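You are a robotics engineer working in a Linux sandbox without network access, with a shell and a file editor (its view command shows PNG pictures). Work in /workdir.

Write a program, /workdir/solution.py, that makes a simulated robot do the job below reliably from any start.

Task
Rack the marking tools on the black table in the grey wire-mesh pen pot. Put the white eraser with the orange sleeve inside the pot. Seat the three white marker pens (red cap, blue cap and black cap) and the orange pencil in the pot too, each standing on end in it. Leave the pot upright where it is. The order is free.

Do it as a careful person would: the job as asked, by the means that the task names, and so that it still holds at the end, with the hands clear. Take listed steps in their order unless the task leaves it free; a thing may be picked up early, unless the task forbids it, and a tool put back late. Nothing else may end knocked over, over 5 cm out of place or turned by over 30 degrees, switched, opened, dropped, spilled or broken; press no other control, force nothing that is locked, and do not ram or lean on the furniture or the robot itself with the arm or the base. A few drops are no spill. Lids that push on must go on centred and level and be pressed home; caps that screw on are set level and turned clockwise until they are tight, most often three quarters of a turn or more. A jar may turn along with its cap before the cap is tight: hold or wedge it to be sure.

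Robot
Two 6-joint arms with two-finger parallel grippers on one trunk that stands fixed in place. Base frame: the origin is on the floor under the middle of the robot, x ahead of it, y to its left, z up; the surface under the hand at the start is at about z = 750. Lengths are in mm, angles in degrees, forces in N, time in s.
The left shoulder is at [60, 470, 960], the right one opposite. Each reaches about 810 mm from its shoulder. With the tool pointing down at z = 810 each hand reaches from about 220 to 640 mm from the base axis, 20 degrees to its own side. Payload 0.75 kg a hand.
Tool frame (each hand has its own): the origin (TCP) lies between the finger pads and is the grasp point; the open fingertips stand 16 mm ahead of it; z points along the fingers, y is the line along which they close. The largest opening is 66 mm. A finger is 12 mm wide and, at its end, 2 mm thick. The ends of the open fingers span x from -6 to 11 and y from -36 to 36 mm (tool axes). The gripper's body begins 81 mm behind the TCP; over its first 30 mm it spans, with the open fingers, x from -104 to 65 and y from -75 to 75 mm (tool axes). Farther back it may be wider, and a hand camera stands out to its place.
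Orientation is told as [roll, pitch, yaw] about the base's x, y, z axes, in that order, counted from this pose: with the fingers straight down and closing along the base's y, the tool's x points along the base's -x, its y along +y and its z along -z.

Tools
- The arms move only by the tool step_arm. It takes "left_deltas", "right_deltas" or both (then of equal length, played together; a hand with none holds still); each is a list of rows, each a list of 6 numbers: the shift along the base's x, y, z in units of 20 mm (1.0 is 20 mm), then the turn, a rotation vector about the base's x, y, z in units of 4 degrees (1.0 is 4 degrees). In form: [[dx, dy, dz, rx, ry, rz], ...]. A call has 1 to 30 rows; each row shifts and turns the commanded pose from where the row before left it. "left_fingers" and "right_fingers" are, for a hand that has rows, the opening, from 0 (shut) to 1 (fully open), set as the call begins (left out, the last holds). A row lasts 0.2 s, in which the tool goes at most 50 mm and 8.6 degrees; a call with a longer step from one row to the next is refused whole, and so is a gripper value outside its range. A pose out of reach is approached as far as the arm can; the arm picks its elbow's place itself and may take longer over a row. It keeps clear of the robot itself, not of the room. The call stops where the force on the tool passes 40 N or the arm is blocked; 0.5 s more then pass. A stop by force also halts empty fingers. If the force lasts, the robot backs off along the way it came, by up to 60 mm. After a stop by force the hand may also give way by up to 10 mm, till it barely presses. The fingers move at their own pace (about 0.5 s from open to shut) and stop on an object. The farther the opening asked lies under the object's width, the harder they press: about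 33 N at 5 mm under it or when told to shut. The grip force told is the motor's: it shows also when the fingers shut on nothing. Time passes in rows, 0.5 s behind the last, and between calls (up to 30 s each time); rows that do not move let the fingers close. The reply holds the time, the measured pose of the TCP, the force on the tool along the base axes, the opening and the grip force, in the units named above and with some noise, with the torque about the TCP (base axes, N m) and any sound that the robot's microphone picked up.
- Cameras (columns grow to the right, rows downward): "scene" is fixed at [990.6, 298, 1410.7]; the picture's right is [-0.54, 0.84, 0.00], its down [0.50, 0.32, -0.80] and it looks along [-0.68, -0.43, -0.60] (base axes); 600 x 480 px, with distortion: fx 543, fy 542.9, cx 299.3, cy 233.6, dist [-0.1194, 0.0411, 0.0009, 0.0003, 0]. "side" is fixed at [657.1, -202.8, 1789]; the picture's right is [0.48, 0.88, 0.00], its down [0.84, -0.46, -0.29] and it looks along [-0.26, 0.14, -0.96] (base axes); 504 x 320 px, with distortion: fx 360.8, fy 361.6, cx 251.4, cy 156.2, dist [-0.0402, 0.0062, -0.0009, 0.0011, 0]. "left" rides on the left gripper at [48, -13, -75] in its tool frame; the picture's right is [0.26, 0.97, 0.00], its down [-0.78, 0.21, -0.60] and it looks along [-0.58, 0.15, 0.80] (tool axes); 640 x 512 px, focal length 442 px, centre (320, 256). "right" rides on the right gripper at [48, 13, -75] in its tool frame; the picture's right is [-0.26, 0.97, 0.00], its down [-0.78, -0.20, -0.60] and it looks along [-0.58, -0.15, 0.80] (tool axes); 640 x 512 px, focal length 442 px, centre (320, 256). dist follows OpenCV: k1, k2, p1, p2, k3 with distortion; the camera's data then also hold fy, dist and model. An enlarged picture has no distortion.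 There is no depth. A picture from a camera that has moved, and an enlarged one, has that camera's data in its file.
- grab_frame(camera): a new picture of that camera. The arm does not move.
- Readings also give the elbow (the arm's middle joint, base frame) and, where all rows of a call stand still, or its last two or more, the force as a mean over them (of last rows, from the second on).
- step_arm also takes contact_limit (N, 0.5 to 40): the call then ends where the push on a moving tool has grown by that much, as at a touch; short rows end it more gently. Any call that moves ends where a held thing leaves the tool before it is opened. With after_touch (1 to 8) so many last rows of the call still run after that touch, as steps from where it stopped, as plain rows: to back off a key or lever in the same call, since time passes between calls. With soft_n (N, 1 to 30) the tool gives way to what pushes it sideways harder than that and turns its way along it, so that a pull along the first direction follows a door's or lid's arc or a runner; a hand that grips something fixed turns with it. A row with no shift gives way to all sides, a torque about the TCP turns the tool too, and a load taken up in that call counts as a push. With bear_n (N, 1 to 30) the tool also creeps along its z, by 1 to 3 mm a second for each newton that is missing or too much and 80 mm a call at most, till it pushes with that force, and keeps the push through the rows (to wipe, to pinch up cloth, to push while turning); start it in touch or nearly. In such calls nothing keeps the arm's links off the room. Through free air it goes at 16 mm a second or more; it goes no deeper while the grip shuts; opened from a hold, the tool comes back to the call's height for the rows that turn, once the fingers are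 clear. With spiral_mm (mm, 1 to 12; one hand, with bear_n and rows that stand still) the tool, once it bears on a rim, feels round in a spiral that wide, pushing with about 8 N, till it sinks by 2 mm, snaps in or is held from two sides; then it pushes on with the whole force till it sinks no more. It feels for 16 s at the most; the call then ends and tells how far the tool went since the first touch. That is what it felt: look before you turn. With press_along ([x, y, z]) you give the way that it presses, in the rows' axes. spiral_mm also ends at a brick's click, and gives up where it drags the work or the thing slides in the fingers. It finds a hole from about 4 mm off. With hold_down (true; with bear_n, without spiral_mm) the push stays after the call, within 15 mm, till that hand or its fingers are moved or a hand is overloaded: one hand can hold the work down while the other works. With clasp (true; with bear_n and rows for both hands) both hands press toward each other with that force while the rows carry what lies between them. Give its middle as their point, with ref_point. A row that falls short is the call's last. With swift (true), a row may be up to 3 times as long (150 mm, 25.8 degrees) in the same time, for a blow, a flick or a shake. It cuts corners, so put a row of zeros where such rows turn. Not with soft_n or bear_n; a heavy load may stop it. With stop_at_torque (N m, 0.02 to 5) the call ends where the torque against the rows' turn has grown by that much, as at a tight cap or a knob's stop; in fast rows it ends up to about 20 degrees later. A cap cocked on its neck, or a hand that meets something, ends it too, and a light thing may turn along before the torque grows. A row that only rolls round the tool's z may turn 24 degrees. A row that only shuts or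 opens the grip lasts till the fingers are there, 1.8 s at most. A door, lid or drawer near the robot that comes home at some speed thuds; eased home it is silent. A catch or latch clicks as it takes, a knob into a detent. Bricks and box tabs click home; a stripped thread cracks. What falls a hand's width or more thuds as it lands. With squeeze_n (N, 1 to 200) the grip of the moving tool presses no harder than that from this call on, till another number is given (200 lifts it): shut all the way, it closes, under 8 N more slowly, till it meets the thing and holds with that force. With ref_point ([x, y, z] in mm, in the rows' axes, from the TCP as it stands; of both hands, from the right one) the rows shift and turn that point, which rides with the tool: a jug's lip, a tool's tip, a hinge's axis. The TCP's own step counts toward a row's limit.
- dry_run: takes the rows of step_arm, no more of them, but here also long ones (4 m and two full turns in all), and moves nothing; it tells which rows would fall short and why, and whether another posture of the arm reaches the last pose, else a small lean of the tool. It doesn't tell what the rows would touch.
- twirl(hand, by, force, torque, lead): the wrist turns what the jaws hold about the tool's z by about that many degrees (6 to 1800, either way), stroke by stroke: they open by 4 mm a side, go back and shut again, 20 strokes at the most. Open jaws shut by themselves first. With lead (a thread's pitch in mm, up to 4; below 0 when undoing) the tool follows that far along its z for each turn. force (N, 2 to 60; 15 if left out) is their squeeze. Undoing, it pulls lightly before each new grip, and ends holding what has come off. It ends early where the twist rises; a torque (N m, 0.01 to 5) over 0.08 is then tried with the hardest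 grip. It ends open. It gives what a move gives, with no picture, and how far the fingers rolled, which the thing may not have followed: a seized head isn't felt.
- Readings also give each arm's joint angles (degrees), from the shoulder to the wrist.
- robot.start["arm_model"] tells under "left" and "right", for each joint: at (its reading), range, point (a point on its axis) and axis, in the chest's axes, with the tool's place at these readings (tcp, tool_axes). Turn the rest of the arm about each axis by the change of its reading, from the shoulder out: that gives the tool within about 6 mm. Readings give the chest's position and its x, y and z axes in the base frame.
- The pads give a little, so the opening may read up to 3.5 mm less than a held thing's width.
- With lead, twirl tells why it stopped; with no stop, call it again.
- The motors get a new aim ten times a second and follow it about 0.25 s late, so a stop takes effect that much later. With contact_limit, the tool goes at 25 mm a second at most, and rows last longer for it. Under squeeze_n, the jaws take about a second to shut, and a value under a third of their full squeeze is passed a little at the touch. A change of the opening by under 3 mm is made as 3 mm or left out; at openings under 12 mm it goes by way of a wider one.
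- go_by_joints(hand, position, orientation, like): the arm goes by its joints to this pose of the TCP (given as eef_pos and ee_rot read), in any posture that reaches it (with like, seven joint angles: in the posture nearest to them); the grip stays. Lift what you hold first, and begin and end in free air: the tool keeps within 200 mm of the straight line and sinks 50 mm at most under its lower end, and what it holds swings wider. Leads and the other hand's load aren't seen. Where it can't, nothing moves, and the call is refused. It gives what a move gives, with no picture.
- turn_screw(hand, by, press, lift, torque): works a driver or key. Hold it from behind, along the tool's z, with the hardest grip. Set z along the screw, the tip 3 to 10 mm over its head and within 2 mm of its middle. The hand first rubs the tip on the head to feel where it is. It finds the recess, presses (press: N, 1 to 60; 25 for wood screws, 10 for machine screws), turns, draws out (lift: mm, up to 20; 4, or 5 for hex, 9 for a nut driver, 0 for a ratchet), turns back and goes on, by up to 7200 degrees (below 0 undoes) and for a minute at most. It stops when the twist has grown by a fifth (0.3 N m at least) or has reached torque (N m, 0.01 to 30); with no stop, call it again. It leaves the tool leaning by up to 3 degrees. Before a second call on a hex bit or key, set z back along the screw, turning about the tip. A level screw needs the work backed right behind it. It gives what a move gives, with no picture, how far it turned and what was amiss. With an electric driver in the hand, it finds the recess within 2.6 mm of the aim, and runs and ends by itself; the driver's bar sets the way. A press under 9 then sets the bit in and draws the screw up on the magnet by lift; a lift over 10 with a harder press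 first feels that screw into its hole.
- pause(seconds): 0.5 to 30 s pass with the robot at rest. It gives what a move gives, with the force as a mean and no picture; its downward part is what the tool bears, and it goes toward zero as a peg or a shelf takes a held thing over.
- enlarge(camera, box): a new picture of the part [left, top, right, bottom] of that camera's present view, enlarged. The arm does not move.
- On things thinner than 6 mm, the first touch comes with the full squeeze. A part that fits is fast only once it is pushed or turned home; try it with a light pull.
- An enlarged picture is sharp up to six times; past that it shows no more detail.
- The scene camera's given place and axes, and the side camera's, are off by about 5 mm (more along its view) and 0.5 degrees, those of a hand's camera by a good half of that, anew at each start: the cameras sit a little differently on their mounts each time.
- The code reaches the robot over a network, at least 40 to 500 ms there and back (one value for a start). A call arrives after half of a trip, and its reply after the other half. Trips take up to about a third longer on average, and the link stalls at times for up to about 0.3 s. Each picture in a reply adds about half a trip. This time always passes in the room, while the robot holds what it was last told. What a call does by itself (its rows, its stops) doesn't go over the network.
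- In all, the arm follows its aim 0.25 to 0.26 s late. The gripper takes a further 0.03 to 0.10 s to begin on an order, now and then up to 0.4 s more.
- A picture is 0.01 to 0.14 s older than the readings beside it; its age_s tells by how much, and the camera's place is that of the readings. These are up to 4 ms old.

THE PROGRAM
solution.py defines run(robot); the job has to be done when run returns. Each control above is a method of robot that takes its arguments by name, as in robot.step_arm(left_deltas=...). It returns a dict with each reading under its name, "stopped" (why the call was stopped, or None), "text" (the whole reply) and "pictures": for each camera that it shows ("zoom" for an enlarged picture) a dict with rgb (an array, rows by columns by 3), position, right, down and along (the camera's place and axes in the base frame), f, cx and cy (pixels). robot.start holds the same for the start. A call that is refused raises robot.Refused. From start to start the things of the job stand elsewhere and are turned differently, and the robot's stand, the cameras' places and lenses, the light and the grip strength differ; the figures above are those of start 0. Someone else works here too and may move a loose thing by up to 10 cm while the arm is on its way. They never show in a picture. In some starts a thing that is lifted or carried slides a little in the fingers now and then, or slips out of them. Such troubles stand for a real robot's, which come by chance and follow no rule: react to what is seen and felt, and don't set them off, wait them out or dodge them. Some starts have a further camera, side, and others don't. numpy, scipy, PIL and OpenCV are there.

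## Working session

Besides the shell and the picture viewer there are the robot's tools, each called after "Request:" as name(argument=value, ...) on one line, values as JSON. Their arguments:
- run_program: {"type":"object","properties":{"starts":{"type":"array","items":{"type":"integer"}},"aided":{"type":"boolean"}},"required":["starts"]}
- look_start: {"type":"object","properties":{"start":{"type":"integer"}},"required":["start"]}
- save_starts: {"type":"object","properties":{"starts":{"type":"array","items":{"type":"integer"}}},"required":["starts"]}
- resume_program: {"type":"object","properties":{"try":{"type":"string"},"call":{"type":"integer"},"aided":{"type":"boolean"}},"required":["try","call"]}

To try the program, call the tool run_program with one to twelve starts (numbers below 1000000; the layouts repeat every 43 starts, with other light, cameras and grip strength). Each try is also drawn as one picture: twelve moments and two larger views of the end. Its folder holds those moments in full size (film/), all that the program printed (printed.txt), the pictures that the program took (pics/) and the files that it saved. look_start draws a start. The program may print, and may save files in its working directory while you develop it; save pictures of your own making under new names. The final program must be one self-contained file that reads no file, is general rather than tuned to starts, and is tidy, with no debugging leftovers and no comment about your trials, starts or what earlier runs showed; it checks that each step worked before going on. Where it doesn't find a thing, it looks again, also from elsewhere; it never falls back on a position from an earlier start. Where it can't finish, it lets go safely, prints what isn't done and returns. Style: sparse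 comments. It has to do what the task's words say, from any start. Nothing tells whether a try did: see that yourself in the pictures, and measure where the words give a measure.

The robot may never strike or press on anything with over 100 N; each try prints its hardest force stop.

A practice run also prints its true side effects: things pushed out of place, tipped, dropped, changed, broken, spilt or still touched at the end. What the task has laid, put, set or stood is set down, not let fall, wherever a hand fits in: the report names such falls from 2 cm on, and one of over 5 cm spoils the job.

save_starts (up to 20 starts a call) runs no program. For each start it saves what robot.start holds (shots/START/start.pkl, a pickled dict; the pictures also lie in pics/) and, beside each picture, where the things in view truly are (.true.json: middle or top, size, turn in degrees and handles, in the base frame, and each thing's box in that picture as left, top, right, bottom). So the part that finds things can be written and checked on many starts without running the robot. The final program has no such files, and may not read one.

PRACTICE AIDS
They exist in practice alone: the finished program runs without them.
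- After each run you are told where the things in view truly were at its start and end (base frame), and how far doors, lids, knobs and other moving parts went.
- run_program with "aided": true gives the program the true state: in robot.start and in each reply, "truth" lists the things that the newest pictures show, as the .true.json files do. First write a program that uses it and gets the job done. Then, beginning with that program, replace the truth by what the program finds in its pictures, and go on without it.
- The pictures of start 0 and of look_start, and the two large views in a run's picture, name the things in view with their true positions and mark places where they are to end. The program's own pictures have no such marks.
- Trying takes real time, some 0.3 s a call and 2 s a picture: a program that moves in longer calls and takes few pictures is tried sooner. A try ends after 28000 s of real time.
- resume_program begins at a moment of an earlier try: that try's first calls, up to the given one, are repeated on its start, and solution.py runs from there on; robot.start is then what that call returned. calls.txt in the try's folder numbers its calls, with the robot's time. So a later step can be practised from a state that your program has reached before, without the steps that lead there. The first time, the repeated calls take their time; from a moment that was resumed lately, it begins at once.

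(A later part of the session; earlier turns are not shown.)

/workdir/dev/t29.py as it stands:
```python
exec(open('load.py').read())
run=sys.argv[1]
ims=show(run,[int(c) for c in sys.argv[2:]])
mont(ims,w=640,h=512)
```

Request:
run_program(starts=[756685,666038,293110,322168,274388,105592,118337,286275,986706,793502,620922,843119])

```text
start 756685: the program ran to its end; ended at 730 s after 355 calls; force stops 0; side effects: none; picture: runs/033_start756685/film.png
truly, at the start (base frame, mm): eraser middle [420.0, -127.0, 756.0], turned -152.0 degrees; pen pot middle [500.0, 35.0, 799.0], turned -54.0 degrees; marker pen middle [601.0, 77.0, 759.0], turned 72.0 degrees; marker pen middle [441.0, 196.0, 759.0], turned -124.0 degrees; marker pen middle [417.0, -251.0, 759.0], turned 135.0 degrees; orange pencil middle [387.0, 31.0, 753.0], turned -130.0 degrees; white tailor's chalk middle [350.0, -146.0, 753.0], turned -90.0 degrees
truly, at the end (base frame, mm): eraser middle [523.0, 31.0, 785.0], turned -20.0 degrees; pen pot middle [500.0, 35.0, 799.0], turned -54.0 degrees; marker pen middle [506.0, 15.0, 821.0], turned 7.0 degrees; marker pen middle [512.0, 56.0, 821.0], turned -23.0 degrees; marker pen middle [482.0, 31.0, 821.0], turned 19.0 degrees; orange pencil middle [485.0, 50.0, 816.0], turned 149.0 degrees; white tailor's chalk middle [350.0, -146.0, 753.0], turned -90.0 degrees
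the red marker isn't where it was | cpu 153 calls 355 pictures 124 attempts {'eraser': 3, 'pencil': 1, 're

start 666038: the program ran to its end; ended at 606 s after 279 calls; force stops 0; side effects: none; picture: runs/033_start666038/film.png
truly, at the start (base frame, mm): eraser middle [400.0, -343.0, 756.0], turned -52.0 degrees; pen pot middle [400.0, -121.0, 799.0], turned -90.0 degrees; marker pen middle [489.0, 81.0, 759.0], turned -16.0 degrees; marker pen middle [313.0, -57.0, 759.0], turned 79.0 degrees; marker pen middle [466.0, -363.0, 759.0], turned 88.0 degrees; orange pencil middle [221.0, -54.0, 753.0], turned 141.0 degrees; white tailor's chalk middle [250.0, -321.0, 753.0], turned -90.0 degrees
truly, at the end (base frame, mm): eraser middle [400.0, -123.0, 785.0], turned 147.0 degrees; pen pot middle [400.0, -121.0, 799.0], turned -90.0 degrees; marker pen middle [415.0, -105.0, 821.0], turned -100.0 degrees; marker pen middle [423.0, -130.0, 821.0], turned 87.0 degrees; marker pen middle [393.0, -137.0, 821.0], turned -4.0 degrees; orange pencil middle [378.0, -116.0, 815.0], turned 24.0 degrees; white tailor's chalk middle [250.0, -321.0, 753.0], turned -90.0 degrees; narrow cloth offcut middle [615.0, -329.0, 751.0], its own corners [[545.0, -275.0, 751.0], [599.0, -378.0, 752.0], [682.0, -349.0, 750.0], [684.0, -295.0, 762.0]], 100% lying open
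cpu 120 calls 279 pictures 98 attempts {'eraser': 2, 'pencil': 1, 'red

start 293110: the program ran to its end; ended at 669 s after 304 calls; force stops 0; side effects: none; picture: runs/033_start293110/film.png
truly, at the start (base frame, mm): eraser middle [537.0, -218.0, 756.0], turned 128.0 degrees; pen pot middle [455.0, 41.0, 799.0], turned -165.0 degrees; marker pen middle [589.0, 213.0, 759.0], turned -51.0 degrees; marker pen middle [295.0, 225.0, 759.0], turned 8.0 degrees; marker pen middle [421.0, -145.0, 759.0], turned -123.0 degrees; orange pencil middle [291.0, -14.0, 753.0], turned 55.0 degrees; white tailor's chalk middle [330.0, -150.0, 753.0], turned -90.0 degrees
truly, at the end (base frame, mm): eraser middle [468.0, 56.0, 785.0], turned -142.0 degrees; pen pot middle [455.0, 41.0, 799.0], turned -164.0 degrees; marker pen middle [471.0, 25.0, 821.0], turned -106.0 degrees; marker pen middle [443.0, 22.0, 821.0], turned -11.0 degrees; marker pen middle [438.0, 56.0, 821.0], turned -98.0 degrees; orange pencil middle [428.0, 36.0, 818.0], turned -180.0 degrees; white tailor's chalk middle [330.0, -150.0, 753.0], turned -90.0 degrees
cpu 110 calls 304 pictures 101 attempts {'eraser': 2, 'pencil': 1, 're

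start 322168: the program ran to its end; ended at 625 s after 340 calls; force stops 0; side effects: none; picture: runs/033_start322168/film.png
truly, at the start (base frame, mm): eraser middle [546.0, 49.0, 756.0], turned 2.0 degrees; pen pot middle [398.0, 105.0, 799.0], turned -177.0 degrees; marker pen middle [564.0, 326.0, 759.0], turned 149.0 degrees; marker pen middle [337.0, 368.0, 759.0], turned -119.0 degrees; marker pen middle [438.0, -59.0, 759.0], turned -172.0 degrees; orange pencil middle [272.0, 147.0, 753.0], turned -11.0 degrees; narrow tape roll middle [677.0, -677.0, 754.0], turned -152.0 degrees; narrow cloth offcut middle [615.0, -329.0, 751.0], its own corners [[544.0, -275.0, 751.0], [599.0, -378.0, 752.0], [682.0, -349.0, 750.0], [684.0, -295.0, 762.0]], 100% lying open
truly, at the end (base frame, mm): eraser middle [403.0, 93.0, 785.0], turned 31.0 degrees; pen pot middle [398.0, 105.0, 799.0], turned -177.0 degrees; marker pen middle [417.0, 113.0, 821.0], turned -132.0 degrees; marker pen middle [383.0, 93.0, 821.0], turned -20.0 degrees; marker pen middle [384.0, 113.0, 821.0], turned 94.0 degrees; orange pencil middle [402.0, 130.0, 817.0], turned 90.0 degrees; narrow cloth offcut middle [615.0, -329.0, 751.0], its own corners [[544.0, -275.0, 751.0], [599.0, -378.0, 752.0], [682.0, -349.0, 750.0], [684.0, -295.0, 762.0]], 100% lying open
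cpu 110 calls 340 pictures 116 attempts {'eraser': 3, 'pencil': 2, 're

start 274388: the program ran to its end; ended at 662 s after 311 calls; force stops 0; side effects: none; picture: runs/033_start274388/film.png
truly, at the start (base frame, mm): eraser middle [385.0, -333.0, 756.0], turned 95.0 degrees; pen pot middle [450.0, -180.0, 799.0], turned -90.0 degrees; marker pen middle [601.0, 50.0, 759.0], turned 59.0 degrees; marker pen middle [422.0, 70.0, 759.0], turned 166.0 degrees; marker pen middle [270.0, -428.0, 759.0], turned -90.0 degrees; orange pencil middle [325.0, -83.0, 753.0], turned 94.0 degrees; white tailor's chalk middle [300.0, -380.0, 753.0], turned -90.0 degrees
truly, at the end (base frame, mm): eraser middle [458.0, -182.0, 785.0], turned -76.0 degrees; pen pot middle [450.0, -180.0, 799.0], turned -90.0 degrees; marker pen middle [458.0, -165.0, 821.0], turned -4.0 degrees; marker pen middle [436.0, -164.0, 821.0], turned -6.0 degrees; marker pen middle [436.0, -193.0, 821.0], turned 63.0 degrees; orange pencil middle [474.0, -188.0, 815.0], turned 41.0 degrees; white tailor's chalk middle [300.0, -380.0, 753.0], turned -90.0 degrees
cpu 111 calls 311 pictures 104 attempts {'eraser': 2, 'pencil': 1, 're

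start 105592: the program ran to its end; ended at 622 s after 324 calls; force stops 0; side effects: none; picture: runs/033_start105592/film.png
truly, at the start (base frame, mm): eraser middle [484.0, -30.0, 756.0], turned -66.0 degrees; pen pot middle [400.0, -11.0, 799.0], turned -90.0 degrees; marker pen middle [511.0, 236.0, 759.0], turned 46.0 degrees; marker pen middle [296.0, 255.0, 759.0], turned -85.0 degrees; marker pen middle [371.0, -293.0, 759.0], turned -114.0 degrees; orange pencil middle [300.0, -103.0, 753.0], turned 47.0 degrees; white tailor's chalk middle [250.0, -211.0, 753.0], turned -90.0 degrees; small card sheet middle [657.0, -155.0, 750.0], its own corners [[525.0, -30.0, 750.0], [584.0, -321.0, 750.0], [790.0, -279.0, 751.0], [730.0, 12.0, 750.0]], 100% lying open; narrow cloth offcut middle [615.0, -329.0, 751.0], its own corners [[545.0, -275.0, 751.0], [599.0, -378.0, 752.0], [682.0, -349.0, 750.0], [684.0, -295.0, 762.0]], 100% lying open
truly, at the end (base frame, mm): eraser middle [403.0, -24.0, 785.0], turned -1.0 degrees; pen pot middle [400.0, -11.0, 799.0], turned -90.0 degrees; marker pen middle [422.0, -3.0, 821.0], turned -110.0 degrees; marker pen middle [399.0, 10.0, 821.0], turned -22.0 degrees; marker pen middle [379.0, -14.0, 821.0], turned 18.0 degrees; orange pencil middle [415.0, -34.0, 817.0], turned -115.0 degrees; white tailor's chalk middle [250.0, -211.0, 753.0], turned -90.0 degrees
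the eraser isn't where it was | cpu 126 calls 324 pictures 117 attempts {'eraser': 3, 'pencil': 2, 're

start 118337: the program ran to its end; ended at 689 s after 327 calls; force stops 0; side effects: none; picture: runs/033_start118337/film.png
truly, at the start (base frame, mm): eraser middle [555.0, -109.0, 756.0], turned 82.0 degrees; pen pot middle [450.0, 112.0, 799.0], turned -90.0 degrees; marker pen middle [561.0, 199.0, 759.0], turned 13.0 degrees; marker pen middle [395.0, 285.0, 759.0], turned 52.0 degrees; marker pen middle [356.0, -208.0, 759.0], turned 1.0 degrees; orange pencil middle [255.0, -13.0, 753.0], turned 71.0 degrees; white tailor's chalk middle [300.0, -88.0, 753.0], turned -90.0 degrees
truly, at the end (base frame, mm): eraser middle [451.0, 90.0, 785.0], turned 126.0 degrees; pen pot middle [450.0, 112.0, 799.0], turned -90.0 degrees; marker pen middle [471.0, 107.0, 821.0], turned 51.0 degrees; marker pen middle [464.0, 127.0, 821.0], turned -85.0 degrees; marker pen middle [433.0, 106.0, 821.0], turned 31.0 degrees; orange pencil middle [449.0, 137.0, 817.0], turned 89.0 degrees
the red marker isn't where it was | cpu 165 calls 327 pictures 123 attempts {'eraser': 2, 'pencil': 1, 're

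start 286275: the program ran to its end; ended at 732 s after 336 calls; force stops 0; side effects: none; picture: runs/033_start286275/film.png
truly, at the start (base frame, mm): eraser middle [505.0, -91.0, 756.0], turned -133.0 degrees; pen pot middle [529.0, 111.0, 799.0], turned 92.0 degrees; marker pen middle [587.0, 240.0, 759.0], turned -20.0 degrees; marker pen middle [352.0, 368.0, 759.0], turned 111.0 degrees; marker pen middle [452.0, -188.0, 759.0], turned -149.0 degrees; orange pencil middle [374.0, 82.0, 753.0], turned -150.0 degrees; white tailor's chalk middle [335.0, -100.0, 753.0], turned -90.0 degrees
truly, at the end (base frame, mm): eraser middle [545.0, 108.0, 785.0], turned 118.0 degrees; pen pot middle [529.0, 110.0, 799.0], turned 92.0 degrees; marker pen middle [526.0, 88.0, 821.0], turned -20.0 degrees; marker pen middle [536.0, 128.0, 821.0], turned 4.0 degrees; marker pen middle [506.0, 111.0, 821.0], turned -11.0 degrees; orange pencil middle [512.0, 131.0, 817.0], turned 134.0 degrees
cpu 120 calls 336 pictures 116 attempts {'eraser': 3, 'pencil': 1, 're

start 986706: the program ran to its end; ended at 670 s after 321 calls; force stops 0; side effects: none; picture: runs/033_start986706/film.png
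truly, at the start (base frame, mm): eraser middle [504.0, -201.0, 756.0], turned 49.0 degrees; pen pot middle [484.0, 72.0, 799.0], turned -63.0 degrees; marker pen middle [602.0, 208.0, 759.0], turned 113.0 degrees; marker pen middle [406.0, 292.0, 759.0], turned 141.0 degrees; marker pen middle [428.0, -249.0, 759.0], turned -98.0 degrees; orange pencil middle [296.0, -51.0, 753.0], turned 172.0 degrees; white tailor's chalk middle [300.0, -166.0, 753.0], turned -90.0 degrees
truly, at the end (base frame, mm): eraser middle [505.0, 78.0, 785.0], turned 127.0 degrees; pen pot middle [483.0, 73.0, 799.0], turned -63.0 degrees; marker pen middle [493.0, 56.0, 821.0], turned -11.0 degrees; marker pen middle [470.0, 58.0, 822.0], turned -161.0 degrees; marker pen middle [466.0, 84.0, 822.0], turned 151.0 degrees; orange pencil middle [459.0, 64.0, 815.0], turned 84.0 degrees; white tailor's chalk middle [300.0, -166.0, 753.0], turned -90.0 degrees
the eraser isn't where it was | cpu 147 calls 321 pictures 113 attempts {'eraser': 4, 'pencil': 1, 're

start 793502: the program ran to its end; ended at 695 s after 382 calls; force stops 0; side effects: none; picture: runs/033_start793502/film.png
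truly, at the start (base frame, mm): eraser middle [488.0, -127.0, 756.0], turned -162.0 degrees; pen pot middle [519.0, 162.0, 799.0], turned -10.0 degrees; marker pen middle [632.0, 258.0, 759.0], turned -23.0 degrees; marker pen middle [252.0, 142.0, 759.0], turned -101.0 degrees; marker pen middle [464.0, -232.0, 759.0], turned -136.0 degrees; orange pencil middle [339.0, -11.0, 753.0], turned 114.0 degrees; white tailor's chalk middle [300.0, -129.0, 753.0], turned -90.0 degrees
truly, at the end (base frame, mm): eraser middle [529.0, 161.0, 785.0], turned -159.0 degrees; pen pot middle [519.0, 162.0, 799.0], turned -10.0 degrees; marker pen middle [516.0, 141.0, 821.0], turned -109.0 degrees; marker pen middle [529.0, 180.0, 821.0], turned -109.0 degrees; marker pen middle [504.0, 170.0, 821.0], turned 0.0 degrees; orange pencil middle [493.0, 155.0, 817.0], turned 0.0 degrees; white tailor's chalk middle [300.0, -129.0, 753.0], turned -90.0 degrees
[39] TEXT ['stopped in row 20 (right hand): the held thing left the to | the right arm stopped: stopped in row 20 (right hand): the held thing  | cpu 151 calls 382 pictures 133 attempts {'eraser': 4, 'pencil': 1, 're

start 620922: the program ran to its end; ended at 585 s after 353 calls; force stops 0; side effects: none; picture: runs/033_start620922/film.png
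truly, at the start (base frame, mm): eraser middle [503.0, 48.0, 756.0], turned 143.0 degrees; pen pot middle [486.0, 239.0, 799.0], turned 14.0 degrees; marker pen middle [543.0, 408.0, 759.0], turned -88.0 degrees; marker pen middle [397.0, 365.0, 759.0], turned 147.0 degrees; marker pen middle [383.0, -48.0, 759.0], turned 88.0 degrees; orange pencil middle [267.0, 274.0, 753.0], turned -127.0 degrees; narrow tape roll middle [727.0, -627.0, 754.0], turned -152.0 degrees
truly, at the end (base frame, mm): eraser middle [486.0, 225.0, 785.0], turned 28.0 degrees; pen pot middle [487.0, 238.0, 799.0], turned 14.0 degrees; marker pen middle [508.0, 229.0, 821.0], turned -114.0 degrees; marker pen middle [500.0, 254.0, 821.0], turned -121.0 degrees; marker pen middle [466.0, 239.0, 821.0], turned -89.0 degrees; orange pencil middle [478.0, 262.0, 817.0], turned -72.0 degrees
the blue marker isn't where it was | cpu 122 calls 353 pictures 136 attempts {'eraser': 3, 'pencil': 1, 're

start 843119: the program ran to its end; ended at 773 s after 308 calls; force stops 0; side effects: none; picture: runs/033_start843119/film.png
truly, at the start (base frame, mm): eraser middle [493.0, -52.0, 756.0], turned 73.0 degrees; pen pot middle [580.0, 186.0, 799.0], turned 9.0 degrees; marker pen middle [501.0, 277.0, 759.0], turned 176.0 degrees; marker pen middle [278.0, 375.0, 759.0], turned 104.0 degrees; marker pen middle [332.0, 67.0, 759.0], turned 17.0 degrees; orange pencil middle [340.0, 150.0, 753.0], turned 17.0 degrees; white tailor's chalk middle [300.0, -1.0, 753.0], turned -90.0 degrees
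truly, at the end (base frame, mm): eraser middle [594.0, 182.0, 785.0], turned 28.0 degrees; pen pot middle [580.0, 186.0, 799.0], turned 9.0 degrees; marker pen middle [591.0, 203.0, 821.0], turned -71.0 degrees; marker pen middle [574.0, 167.0, 821.0], turned -7.0 degrees; marker pen middle [559.0, 185.0, 821.0], turned -58.0 degrees; orange pencil middle [569.0, 210.0, 817.0], turned -60.0 degrees
the eraser isn't where it was | the black marker isn't where it was | cpu 118 calls 308 pictures 106 attempts {'eraser': 3, 'pencil': 1, 're
```

Request:
run_program(starts=[763400,111820,144966,303064,467684,127929,138059,817148,654176,116072,762313,154330])

```text
start 763400: the program ran to its end; ended at 536 s after 292 calls; force stops 0; side effects: none; picture: runs/034_start763400/film.png
truly, at the start (base frame, mm): eraser middle [593.0, -215.0, 756.0], turned 79.0 degrees; pen pot middle [500.0, -104.0, 799.0], turned -90.0 degrees; marker pen middle [555.0, 139.0, 759.0], turned 109.0 degrees; marker pen middle [479.0, 81.0, 759.0], turned -106.0 degrees; marker pen middle [438.0, -372.0, 759.0], turned 56.0 degrees; orange pencil middle [388.0, -142.0, 753.0], turned 106.0 degrees; white tailor's chalk middle [350.0, -304.0, 753.0], turned -90.0 degrees
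truly, at the end (base frame, mm): eraser middle [505.0, -101.0, 785.0], turned 106.0 degrees; pen pot middle [500.0, -104.0, 799.0], turned -90.0 degrees; marker pen middle [487.0, -88.0, 821.0], turned -74.0 degrees; marker pen middle [521.0, -119.0, 821.0], turned 63.0 degrees; marker pen middle [488.0, -118.0, 821.0], turned 73.0 degrees; orange pencil middle [476.0, -116.0, 817.0], turned 62.0 degrees; white tailor's chalk middle [350.0, -304.0, 753.0], turned -90.0 degrees
cpu 104 calls 292 pictures 101 attempts {'eraser': 3, 'pencil': 1, 're

start 111820: the program ran to its end; ended at 763 s after 382 calls; force stops 0; side effects: none; picture: runs/034_start111820/film.png
truly, at the start (base frame, mm): eraser middle [529.0, -32.0, 756.0], turned -76.0 degrees; pen pot middle [581.0, 128.0, 799.0], turned -154.0 degrees; marker pen middle [712.0, 240.0, 759.0], turned 177.0 degrees; marker pen middle [443.0, 317.0, 759.0], turned -129.0 degrees; marker pen middle [588.0, -51.0, 759.0], turned -103.0 degrees; orange pencil middle [381.0, 46.0, 753.0], turned 20.0 degrees; white tailor's chalk middle [386.0, -100.0, 753.0], turned -90.0 degrees
truly, at the end (base frame, mm): eraser middle [595.0, 121.0, 785.0], turned 59.0 degrees; pen pot middle [581.0, 128.0, 799.0], turned -154.0 degrees; marker pen middle [595.0, 141.0, 821.0], turned -72.0 degrees; marker pen middle [575.0, 107.0, 821.0], turned -7.0 degrees; marker pen middle [561.0, 129.0, 821.0], turned -60.0 degrees; orange pencil middle [570.0, 152.0, 817.0], turned -67.0 degrees
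the eraser isn't where it was | cpu 122 calls 382 pictures 132 attempts {'eraser': 4, 'pencil': 1, 're

start 144966: the program ran to its end; ended at 764 s after 434 calls; force stops 0; side effects: none; picture: runs/034_start144966/film.png
truly, at the start (base frame, mm): eraser middle [583.0, 157.0, 756.0], turned 41.0 degrees; pen pot middle [456.0, 128.0, 799.0], turned -123.0 degrees; marker pen middle [597.0, 320.0, 759.0], turned 161.0 degrees; marker pen middle [389.0, 291.0, 759.0], turned 161.0 degrees; marker pen middle [303.0, -92.0, 759.0], turned -7.0 degrees; orange pencil middle [307.0, 65.0, 753.0], turned -53.0 degrees; white tailor's chalk middle [300.0, -29.0, 753.0], turned -90.0 degrees
truly, at the end (base frame, mm): eraser middle [460.0, 132.0, 785.0], turned 82.0 degrees; pen pot middle [456.0, 128.0, 799.0], turned -122.0 degrees; marker pen middle [468.0, 112.0, 821.0], turned -103.0 degrees; marker pen middle [444.0, 115.0, 821.0], turned -16.0 degrees; marker pen middle [459.0, 153.0, 821.0], turned -111.0 degrees; orange pencil middle [431.0, 132.0, 817.0], turned -146.0 degrees
the red marker isn't where it was | cpu 129 calls 434 pictures 149 attempts {'eraser': 3, 'pencil': 1, 're

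start 303064: the program ran to its end; ended at 656 s after 312 calls; force stops 0; side effects: none; picture: runs/034_start303064/film.png
truly, at the start (base frame, mm): eraser middle [585.0, -126.0, 756.0], turned 102.0 degrees; pen pot middle [500.0, -124.0, 799.0], turned -90.0 degrees; marker pen middle [499.0, 140.0, 759.0], turned -84.0 degrees; marker pen middle [400.0, -8.0, 759.0], turned 166.0 degrees; marker pen middle [492.0, -416.0, 759.0], turned 19.0 degrees; orange pencil middle [360.0, -92.0, 753.0], turned 20.0 degrees; white tailor's chalk middle [350.0, -324.0, 753.0], turned -90.0 degrees
truly, at the end (base frame, mm): eraser middle [506.0, -121.0, 785.0], turned 115.0 degrees; pen pot middle [500.0, -123.0, 799.0], turned -90.0 degrees; marker pen middle [494.0, -100.0, 821.0], turned -32.0 degrees; marker pen middle [518.0, -136.0, 821.0], turned 78.0 degrees; marker pen middle [492.0, -138.0, 821.0], turned -20.0 degrees; orange pencil middle [475.0, -111.0, 817.0], turned -58.0 degrees; white tailor's chalk middle [350.0, -324.0, 753.0], turned -90.0 degrees
cpu 113 calls 312 pictures 107 attempts {'eraser': 2, 'pencil': 1, 're

start 467684: the program ran to its end; ended at 549 s after 275 calls; force stops 0; side effects: none; picture: runs/034_start467684/film.png
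truly, at the start (base frame, mm): eraser middle [367.0, -205.0, 756.0], turned 175.0 degrees; pen pot middle [450.0, -61.0, 799.0], turned -90.0 degrees; marker pen middle [563.0, 156.0, 759.0], turned -137.0 degrees; marker pen middle [395.0, 78.0, 759.0], turned -133.0 degrees; marker pen middle [457.0, -268.0, 759.0], turned -167.0 degrees; orange pencil middle [301.0, -63.0, 753.0], turned 88.0 degrees; white tailor's chalk middle [300.0, -261.0, 753.0], turned -90.0 degrees; narrow cloth offcut middle [665.0, -279.0, 751.0], its own corners [[594.0, -225.0, 751.0], [649.0, -328.0, 752.0], [732.0, -299.0, 750.0], [734.0, -245.0, 762.0]], 100% lying open; curl of ravelled yarn middle [702.0, -253.0, 755.0], its own corners [[703.0, -241.0, 753.0], [689.0, -254.0, 751.0], [698.0, -264.0, 755.0], [720.0, -256.0, 760.0]], 100% lying open; frayed cloth sliver middle [709.0, -232.0, 756.0], its own corners [[696.0, -220.0, 751.0], [716.0, -250.0, 762.0], [718.0, -245.0, 761.0], [705.0, -221.0, 753.0]], 100% lying open
truly, at the end (base frame, mm): eraser middle [451.0, -58.0, 785.0], turned 105.0 degrees; pen pot middle [449.0, -62.0, 799.0], turned -89.0 degrees; marker pen middle [468.0, -70.0, 821.0], turned -86.0 degrees; marker pen middle [440.0, -41.0, 821.0], turned -94.0 degrees; marker pen middle [438.0, -80.0, 821.0], turned 68.0 degrees; orange pencil middle [424.0, -75.0, 816.0], turned 85.0 degrees; white tailor's chalk middle [300.0, -261.0, 753.0], turned -90.0 degrees
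cpu 118 calls 275 pictures 98 attempts {'eraser': 2, 'pencil': 1, 'red

start 127929: the program ran to its end; ended at 1046 s after 505 calls; force stops 0; side effects: none; picture: runs/034_start127929/film.png
truly, at the start (base frame, mm): eraser middle [384.0, 100.0, 756.0], turned 107.0 degrees; pen pot middle [442.0, 229.0, 799.0], turned -52.0 degrees; marker pen middle [559.0, 375.0, 759.0], turned 29.0 degrees; marker pen middle [312.0, 354.0, 759.0], turned -42.0 degrees; marker pen middle [510.0, -37.0, 759.0], turned -112.0 degrees; orange pencil middle [302.0, 207.0, 753.0], turned 117.0 degrees; narrow cloth offcut middle [665.0, -329.0, 751.0], its own corners [[595.0, -275.0, 751.0], [649.0, -378.0, 752.0], [732.0, -349.0, 750.0], [734.0, -295.0, 762.0]], 100% lying open
truly, at the end (base frame, mm): eraser middle [442.0, 238.0, 785.0], turned 57.0 degrees; pen pot middle [442.0, 229.0, 799.0], turned -52.0 degrees; marker pen middle [452.0, 209.0, 821.0], turned -127.0 degrees; marker pen middle [464.0, 230.0, 821.0], turned -115.0 degrees; marker pen middle [423.0, 224.0, 821.0], turned -53.0 degrees; orange pencil middle [445.0, 254.0, 811.0], turned -12.0 degrees
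[35] TEXT ['stopped in row 7 (right hand): the held thing left the too | the right arm stopped: stopped in row 7 (right hand): the held thing l | the fingers missed the black marker | the black marker isn't where it was | there is no way to take the black marker now | the black marker isn't where it was | [409] TEXT ['stopped in row 7 (left hand): the held thing left the too | the left arm stopped: stopped in row 7 (left hand): the held thing lef | cpu 154 calls 505 pictures 165 attempts {'eraser': 3, 'pencil': 2, 're

start 138059: the program ran to its end; ended at 568 s after 281 calls; force stops 0; side effects: none; picture: runs/034_start138059/film.png
truly, at the start (base frame, mm): eraser middle [403.0, 86.0, 756.0], turned -169.0 degrees; pen pot middle [537.0, 149.0, 799.0], turned -130.0 degrees; marker pen middle [564.0, 346.0, 759.0], turned 141.0 degrees; marker pen middle [326.0, 352.0, 759.0], turned -106.0 degrees; marker pen middle [359.0, -111.0, 759.0], turned 144.0 degrees; orange pencil middle [266.0, 91.0, 753.0], turned 24.0 degrees; white tailor's chalk middle [300.0, -36.0, 753.0], turned -90.0 degrees
truly, at the end (base frame, mm): eraser middle [547.0, 147.0, 785.0], turned -108.0 degrees; pen pot middle [539.0, 149.0, 799.0], turned -129.0 degrees; marker pen middle [538.0, 131.0, 821.0], turned -87.0 degrees; marker pen middle [549.0, 171.0, 821.0], turned -86.0 degrees; marker pen middle [519.0, 147.0, 821.0], turned -59.0 degrees; orange pencil middle [516.0, 158.0, 816.0], turned -170.0 degrees
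cpu 114 calls 281 pictures 105 attempts {'eraser': 2, 'pencil': 1, 're

start 817148: the program ran to its end; ended at 708 s after 317 calls; force stops 0; side effects: none; picture: runs/034_start817148/film.png
truly, at the start (base frame, mm): eraser middle [537.0, -352.0, 756.0], turned 154.0 degrees; pen pot middle [500.0, -124.0, 799.0], turned -90.0 degrees; marker pen middle [587.0, 99.0, 759.0], turned 98.0 degrees; marker pen middle [423.0, -25.0, 759.0], turned -13.0 degrees; marker pen middle [421.0, -214.0, 759.0], turned -84.0 degrees; orange pencil middle [328.0, -264.0, 753.0], turned 163.0 degrees; white tailor's chalk middle [350.0, -324.0, 753.0], turned -90.0 degrees
truly, at the end (base frame, mm): eraser middle [507.0, -121.0, 785.0], turned -68.0 degrees; pen pot middle [500.0, -124.0, 799.0], turned -90.0 degrees; marker pen middle [500.0, -100.0, 821.0], turned 137.0 degrees; marker pen middle [514.0, -140.0, 821.0], turned -1.0 degrees; marker pen middle [481.0, -134.0, 821.0], turned -26.0 degrees; orange pencil middle [481.0, -107.0, 817.0], turned -57.0 degrees; white tailor's chalk middle [350.0, -324.0, 753.0], turned -90.0 degrees
the red marker isn't where it was | cpu 111 calls 317 pictures 113 attempts {'eraser': 2, 'pencil': 1, 're

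start 654176: the program ran to its end; ended at 634 s after 315 calls; force stops 0; side effects: none; picture: runs/034_start654176/film.png
truly, at the start (base frame, mm): eraser middle [578.0, 66.0, 756.0], turned -106.0 degrees; pen pot middle [630.0, 172.0, 799.0], turned -138.0 degrees; marker pen middle [531.0, 308.0, 759.0], turned -151.0 degrees; marker pen middle [383.0, 338.0, 759.0], turned 51.0 degrees; marker pen middle [365.0, -163.0, 759.0], turned -68.0 degrees; orange pencil middle [363.0, 10.0, 753.0], turned 174.0 degrees; white tailor's chalk middle [350.0, -67.0, 753.0], turned -90.0 degrees
truly, at the end (base frame, mm): eraser middle [646.0, 160.0, 785.0], turned -90.0 degrees; pen pot middle [630.0, 172.0, 799.0], turned -138.0 degrees; marker pen middle [647.0, 181.0, 821.0], turned 23.0 degrees; marker pen middle [623.0, 154.0, 821.0], turned -4.0 degrees; marker pen middle [626.0, 192.0, 821.0], turned -3.0 degrees; orange pencil middle [605.0, 168.0, 817.0], turned -177.0 degrees
the eraser isn't where it was | [136] TEXT ['stopped in row 13 (left hand): the held thing left the to | the left arm stopped: stopped in row 13 (left hand): the held thing le | cpu 108 calls 315 pictures 112 attempts {'eraser': 3, 'pencil': 1, 're

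start 116072: the program ran to its end; ended at 681 s after 340 calls; force stops 0; side effects: none; picture: runs/034_start116072/film.png
truly, at the start (base frame, mm): eraser middle [503.0, -232.0, 756.0], turned 2.0 degrees; pen pot middle [493.0, 43.0, 799.0], turned -88.0 degrees; marker pen middle [594.0, 123.0, 759.0], turned 13.0 degrees; marker pen middle [325.0, 87.0, 759.0], turned 5.0 degrees; marker pen middle [462.0, -130.0, 759.0], turned -63.0 degrees; orange pencil middle [235.0, -177.0, 753.0], turned -87.0 degrees; white tailor's chalk middle [300.0, -269.0, 753.0], turned -90.0 degrees
truly, at the end (base frame, mm): eraser middle [497.0, 45.0, 765.0], turned 48.0 degrees; pen pot middle [493.0, 43.0, 799.0], turned -88.0 degrees; marker pen middle [514.0, 29.0, 821.0], turned -40.0 degrees; marker pen middle [470.0, 43.0, 822.0], turned -66.0 degrees; marker pen middle [485.0, 60.0, 821.0], turned 33.0 degrees; orange pencil middle [483.0, 24.0, 809.0], turned -23.0 degrees; white tailor's chalk middle [300.0, -269.0, 753.0], turned -90.0 degrees
cpu 129 calls 340 pictures 117 attempts {'eraser': 2, 'pencil': 2, 're

start 762313: the program ran to its end; ended at 634 s after 336 calls; force stops 0; side effects: none; picture: runs/034_start762313/film.png
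truly, at the start (base frame, mm): eraser middle [578.0, 165.0, 756.0], turned 173.0 degrees; pen pot middle [499.0, 266.0, 799.0], turned -106.0 degrees; marker pen middle [602.0, 403.0, 759.0], turned 166.0 degrees; marker pen middle [390.0, 366.0, 759.0], turned -99.0 degrees; marker pen middle [365.0, -73.0, 759.0], turned 105.0 degrees; orange pencil middle [268.0, 62.0, 753.0], turned 41.0 degrees; white tailor's chalk middle [300.0, -12.0, 753.0], turned -90.0 degrees
truly, at the end (base frame, mm): eraser middle [494.0, 256.0, 785.0], turned -36.0 degrees; pen pot middle [499.0, 266.0, 799.0], turned -106.0 degrees; marker pen middle [516.0, 252.0, 821.0], turned -100.0 degrees; marker pen middle [519.0, 275.0, 821.0], turned -112.0 degrees; marker pen middle [490.0, 280.0, 821.0], turned 4.0 degrees; orange pencil middle [480.0, 249.0, 817.0], turned -101.0 degrees
the red marker isn't where it was | cpu 118 calls 336 pictures 123 attempts {'eraser': 3, 'pencil': 1, 're

start 154330: the program ran to its end; ended at 625 s after 363 calls; force stops 0; side effects: none; picture: runs/034_start154330/film.png
truly, at the start (base frame, mm): eraser middle [532.0, 120.0, 756.0], turned -24.0 degrees; pen pot middle [569.0, 245.0, 799.0], turned -97.0 degrees; marker pen middle [452.0, 356.0, 759.0], turned -86.0 degrees; marker pen middle [243.0, 350.0, 759.0], turned 81.0 degrees; marker pen middle [434.0, 87.0, 759.0], turned -85.0 degrees; orange pencil middle [350.0, 197.0, 753.0], turned -41.0 degrees; narrow cloth offcut middle [665.0, -329.0, 751.0], its own corners [[595.0, -275.0, 751.0], [649.0, -378.0, 752.0], [732.0, -349.0, 750.0], [734.0, -295.0, 762.0]], 100% lying open
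truly, at the end (base frame, mm): eraser middle [579.0, 254.0, 785.0], turned 118.0 degrees; pen pot middle [569.0, 246.0, 799.0], turned -97.0 degrees; marker pen middle [591.0, 235.0, 821.0], turned -79.0 degrees; marker pen middle [566.0, 226.0, 821.0], turned -21.0 degrees; marker pen middle [554.0, 253.0, 821.0], turned -116.0 degrees; orange pencil middle [575.0, 266.0, 810.0], turned 170.0 degrees
the black marker isn't where it was | cpu 117 calls 363 pictures 127 attempts {'eraser': 3, 'pencil': 2, 're
```

```bash
cd /workdir/dev && grep -n "discover\|=====\|^plan\|^the \|^there\|^lay\|TEXT\|^lower\| grip " ../runs/034_start127929/dbg.txt | cut -c1-220 | sed -n 1,200p | awk 'NR<6 || /black/ {p=1} p' | cut -c1-200 | head -90; grep -n "bla@" ../runs/034_start127929/dbg.txt | sed -E 's/^([0-9]+):(\[[0-9]+\]) (t=[0-9]+ [a-z]+:)?.*(bla@\[[^]]*\]( lean [0-9]+)?( m[0-9.]+)?).*/\2 \3 \4/' | head -40
```

```text
3:lay red marker [550.8 379.7 759. ]
4:lay blue marker [302.  359.2 759. ]
5:lay pencil [297.1 210.1 753.6]
6:lay pot [435.7 230.5 750. ]
7:lay eraser [391.4 101.  756. ]
8:lay black marker [505.5 -34.7 759. ]
9:[3] discover pot@[440. 224. 750.]; era@[390. 101. 756.]; pen@[299. 205. 754.]; red@[554. 372. 759.]; blu@[308. 352. 759.]; bla@[508. -39. 759.]
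12:===== eraser
13:plan right cost 0.0 stand slant 48 tool [391.  70. 767.] az 108 cpu 45
33:[33] grip 0 -> 20.7 tool [393.6  75.2 768.4] lowest 751.2
36:[35] TEXT ['stopped in row 7 (right hand): the held thing left the tool; the commanded pose is now the measured one']
37:the right arm stopped: stopped in row 7 (right hand): the held thing left the tool; the commanded pose is now the measured one
40:===== eraser
45:lay eraser [396.   68.6 756. ]
46:[42] discover era@[396.  69. 756.]
47:plan right cost 0.0 stand slant 48 tool [410.  46. 767.] az 121 cpu 57
57:[59] grip 0 -> 21.1 tool [412.1  46.3 768.3] lowest 751.1
71:lower stand cost 1.1 foot [390.  60. 750.] top [390.  60. 812.] az 1
76:[73] grip 28 -> 27.9 tool [375.9  58.9 807.6] lowest 794.6
77:lay eraser [389.5  58.4 777.4]
80:===== eraser
81:plan left cost 0.0 pot slant -8 tool [390.  58. 819.] az -90 cpu 64
84:lay black marker [600.8 -45.5 760.4]
103:[101] grip 0 -> 10.5 tool [391.   58.7 818.9] lowest 802.0
117:lower pot cost 1.0 foot [-1.9  7.2  0.8] top [-1.9  7.2 62.8] az 101
126:[120] grip 18 -> 17.3 tool [438.  237.2 823.5] lowest 806.5
135:===== red marker
136:plan left cost 0.3 pot slant 66 tool [508. 350. 768.] az 29 cpu 72
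146:[141] grip 0 -> 15.6 tool [508.5 350.1 768.5] lowest 750.6
161:lower pot cost 0.0 foot [  7.5 -20.    1. ] top [  7.5 -20.  136. ] az -120
170:[159] grip 26 -> 26.5 tool [453.  218.4 873.1] lowest 863.7
180:===== blue marker
181:plan left cost 0.1 lay slant -90 tool [317. 349. 766.] az -41 cpu 78
183:lay black marker [665.6  -9.1 759.6]
192:[179] grip 0 -> 15.6 tool [316.2 348.9 766.8] lowest 750.8
206:lower lay cost 0.7 foot [508.5 123.6 759. ] top [391.5  56.4 759. ] az 31
211:[197] grip 26 -> 26.9 tool [444.6  87.1 766.2] lowest 750.1
212:lay blue marker [450.3  90.3 757.7]
215:===== blue marker
216:plan left cost 0.0 pot slant 50 tool [399.  61. 767.] az 30 cpu 81
226:[214] grip 0 -> 19.0 tool [398.8  59.8 768.9] lowest 751.6
242:lower pot cost 0.0 foot [22.5  0.   1. ] top [ 22.5  -0.  136. ] az -120
265:[238] grip 26 -> 26.2 tool [468.1 238.9 878.4] lowest 865.8
276:===== black marker
277:plan right cost 1.3 lay slant 43 tool [618. -20. 767.] az 34 cpu 89
288:[260] grip 0 -> 0.0 tool [626.  -16.3 769. ] lowest 752.4
289:[261] grip 44 -> 44.5 tool [623.2 -12.2 768.6] lowest 751.9
290:the fingers missed the black marker
293:===== black marker
294:plan right cost 1.8 lay slant -47 tool [622. -21. 767.] az -172 cpu 92
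299:lay black marker [692.6 -11.  758.8]
301:the black marker isn't where it was
304:===== black marker
305:plan none
308:there is no way to take the black marker now
311:lay pencil [299.9 206.8 753.6]
312:lay black marker [692.  -12.1 759. ]
315:[280] discover 
318:===== pencil
319:plan left cost 0.1 lay slant -90 tool [303. 200. 766.] az -63 cpu 97
321:lay black marker [ 551.7 -110.5  758.2]
340:[309] grip 0 -> 6.5 tool [304.  199.7 765. ] lowest 749.0
354:lower lay cost 0.5 foot [475.3 122.2 753.9] top [364.7  57.8 753.9] az -151
359:[324] grip 15 -> 16.0 tool [413.8  87.5 764. ] lowest 747.9
360:lay pencil [420.3  90.7 752.3]
363:===== black marker
364:plan left cost 1.5 lay slant 46 tool [578. -32. 770.] az -67 cpu 103
368:lay black marker [510.4 -35.8 756.5]
370:plan right cost 0.4 lay slant 78 tool [496. -74. 767.] az 69 cpu 105
391:[359] grip 0 -> 19.0 tool [496.9 -71.6 767.7] lowest 750.3
405:lower lay cost 0.5 foot [ 498.2 -137.3  759. ] top [401.8 -42.7 759. ] az -45
410:[373] grip 27 -> 26.9 tool [421.5 -62.1 767.6] lowest 750.3
411:lay black marker [449.6 -90.2 758. ]
414:===== black marker
415:plan left cost 0.1 pot slant 58 tool [409. -51. 768.] az -44 cpu 109
426:the black marker isn't where it was
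429:===== black marker
433:lay black marker [493.8 -45.4 759. ]
434:[392] discover bla@[494. -45. 759.]
435:plan left cost 0.3 pot slant 66 tool [457.  -6. 768.] az -47 cpu 116
445:[407] grip 0 -> 19.0 tool [456.   -7.5 768.4] lowest 750.5
448:[409] TEXT ['stopped in row 7 (left hand): the held thing left the tool; the commanded pose is now the measured one']
449:the left arm stopped: stopped in row 7 (left hand): the held thing left the tool; the commanded pose is now the measured one
452:===== black marker
457:lay black marker [488.8 -42.  759. ]
458:[416] discover bla@[489. -42. 759.]
459:plan left cost 0.3 pot slant 66 tool [452.  -3. 768.] az -47 cpu 124
469:[431] grip 0 -> 19.0 tool [451.8  -6.  768.7] lowest 750.8
487:lower pot cost 0.0 foot [-20.   -5.    1.1] top [-20.   -5.  136.1] az -90
496:[453] grip 27 -> 27.5 tool [422.4 239.7 875.1] lowest 866.4
[3]  bla@[508. -39. 759.]
[3] t=3 scene: bla@[512. -39. 759.] m0.85
[4] t=3 side: bla@[509. -39. 759.] m0.60
[6] t=40 right: bla@[510. -39. 759.] m0.64
[8] t=45 right: bla@[511. -39. 759.] m0.73
[10] t=51 right: bla@[511. -38. 759.] m0.63
[13] t=64 right: bla@[511. -37. 759.] m0.80
[17] t=83 right: bla@[511. -37. 759.] m0.57
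[42] t=133 scene: bla@[511. -38. 759.] m0.84
[43] t=133 side: bla@[511. -37. 759.] m0.60
[68] t=181 side: bla@[509. -37. 759.] m0.65
[79] t=210 left: bla@[641. -14. 759.] m0.57
[168] t=388 left: bla@[667.  -8. 759.] m0.44
[247] t=519 right: bla@[674. -11. 759.] m0.33
[250] t=524 right: bla@[674. -11. 759.] m0.45
[252] t=526 right: bla@[675. -11. 759.] m0.36
[266] t=550 right: bla@[676. -12. 759.] m0.27
[270] t=562 right: bla@[692. -11. 759.] m0.48
[276] t=578 right: bla@[692. -12. 759.] m0.42
[281] t=589 side: bla@[585. -48. 759.] m0.44
[283] t=595 left: bla@[582. -87. 759.] m0.59
[330] t=697 left: bla@[510. -36. 759.] m0.69
[333] t=712 right: bla@[511. -36. 759.] m0.63
[335] t=716 right: bla@[511. -36. 759.] m0.75
[337] t=721 right: bla@[511. -36. 759.] m0.52
[340] t=733 right: bla@[511. -36. 759.] m0.82
[344] t=751 right: bla@[511. -36. 759.] m0.69
[347] t=762 right: bla@[511. -36. 759.] m0.71
[350] t=765 right: bla@[511. -36. 759.] m0.74
[352] t=767 right: bla@[511. -36. 759.] m0.65
[362]  bla@[513. -35. 818.]
[362]  bla@[513. -35. 818.]
[362] t=781 right: bla@[512. -36. 819.] m0.74
[363] t=781 scene: bla@[513. -35. 818.] m0.78
[364] t=781 side: bla@[513. -36. 819.] m0.90
[366]  bla@[448. -91. 816.]
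[366]  bla@[448. -91. 816.]
[366] t=790 right: bla@[447. -90. 816.] m0.74
[367] t=790 scene: bla@[448. -91. 816.] m0.82
[379] t=820 left: bla@[449. -89. 759.] m0.68
```

```bash
cd /workdir/dev && cat load.py | head -70; python3 t29.py 034_start127929 79 80 168 247 250 252 281 283 284; sed -n 80,90p ../runs/034_start127929/dbg.txt | cut -c1-200
```

```text
import glob as _g
for _f in sorted(_g.glob('/workdir/dev/[a-k]_*.py'))+['/workdir/dev/dv.py']: exec(compile(open(_f).read(),_f,'exec'))
cv2.setNumThreads(1)
===== eraser
plan left cost 0.0 pot slant -8 tool [390.  58. 819.] az -90 cpu 64
[77] travel right [ -8. -25. 128.   0.  77.  -0.] err 0.2
[78] travel left [-31. -28. 128.  -0.  70.  -0.] err 0.3
lay black marker [600.8 -45.5 760.4]
[79] t=210 left: bla@[641. -14. 759.] m0.57; blu@[312. 357. 759.] m0.77; pen@[300. 209. 754.] m0.83; pot@[441. 230. 749.] m0.59; red@[556. 377. 759.] m0.89
[80] travel left [-61.   3. 118.  18.  63. -99.] err 0.2
[81] t=216 left: blu@[312. 356. 759.] m0.87; pot@[441. 230. 749.] m0.62; red@[556. 377. 759.] m0.86
[83] travel left [  3.   4. 115. -27.  64. 107.] err 0.4
[84] t=225 left: blu@[312. 355. 759.] m0.77; era@[391.  60. 781.] lean 0 m0.44; pen@[300. 208. 754.] m0.76; pot@[441. 229. 749.] m0.68; red@[556. 376. 759.] m0.95
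[86] travel left [  4.  -4. 120. -49.  68. -73.] err 0.1Traceback (most recent call last):
  File "/workdir/dev/t29.py", line 3, in <module>
    ims=show(run,[int(c) for c in sys.argv[2:]])
  File "/workdir/dev/dv.py", line 61, in show
    E,v=replay(run,c); im=draw(v,[(n,E.belief.pose(n)) for n in E.belief.base],gain); im=cv2.resize(im,(640,512)); cv2.putText(im,f'{run[4:]} {c} {v.camera}',(4,20),0,0.7,(0,255,255),2); ims.append(im)
        ~~~~~~^^^^^^^
  File "/workdir/dev/dv.py", line 44, in replay
    e=[e for e in _logs[run] if e['pic'][0]==call][0]
      ~~~~~~~~~~~~~~~~~~~~~~~~~~~~~~~~~~~~~~~~~~~~^^^
IndexError: list index out of range
```

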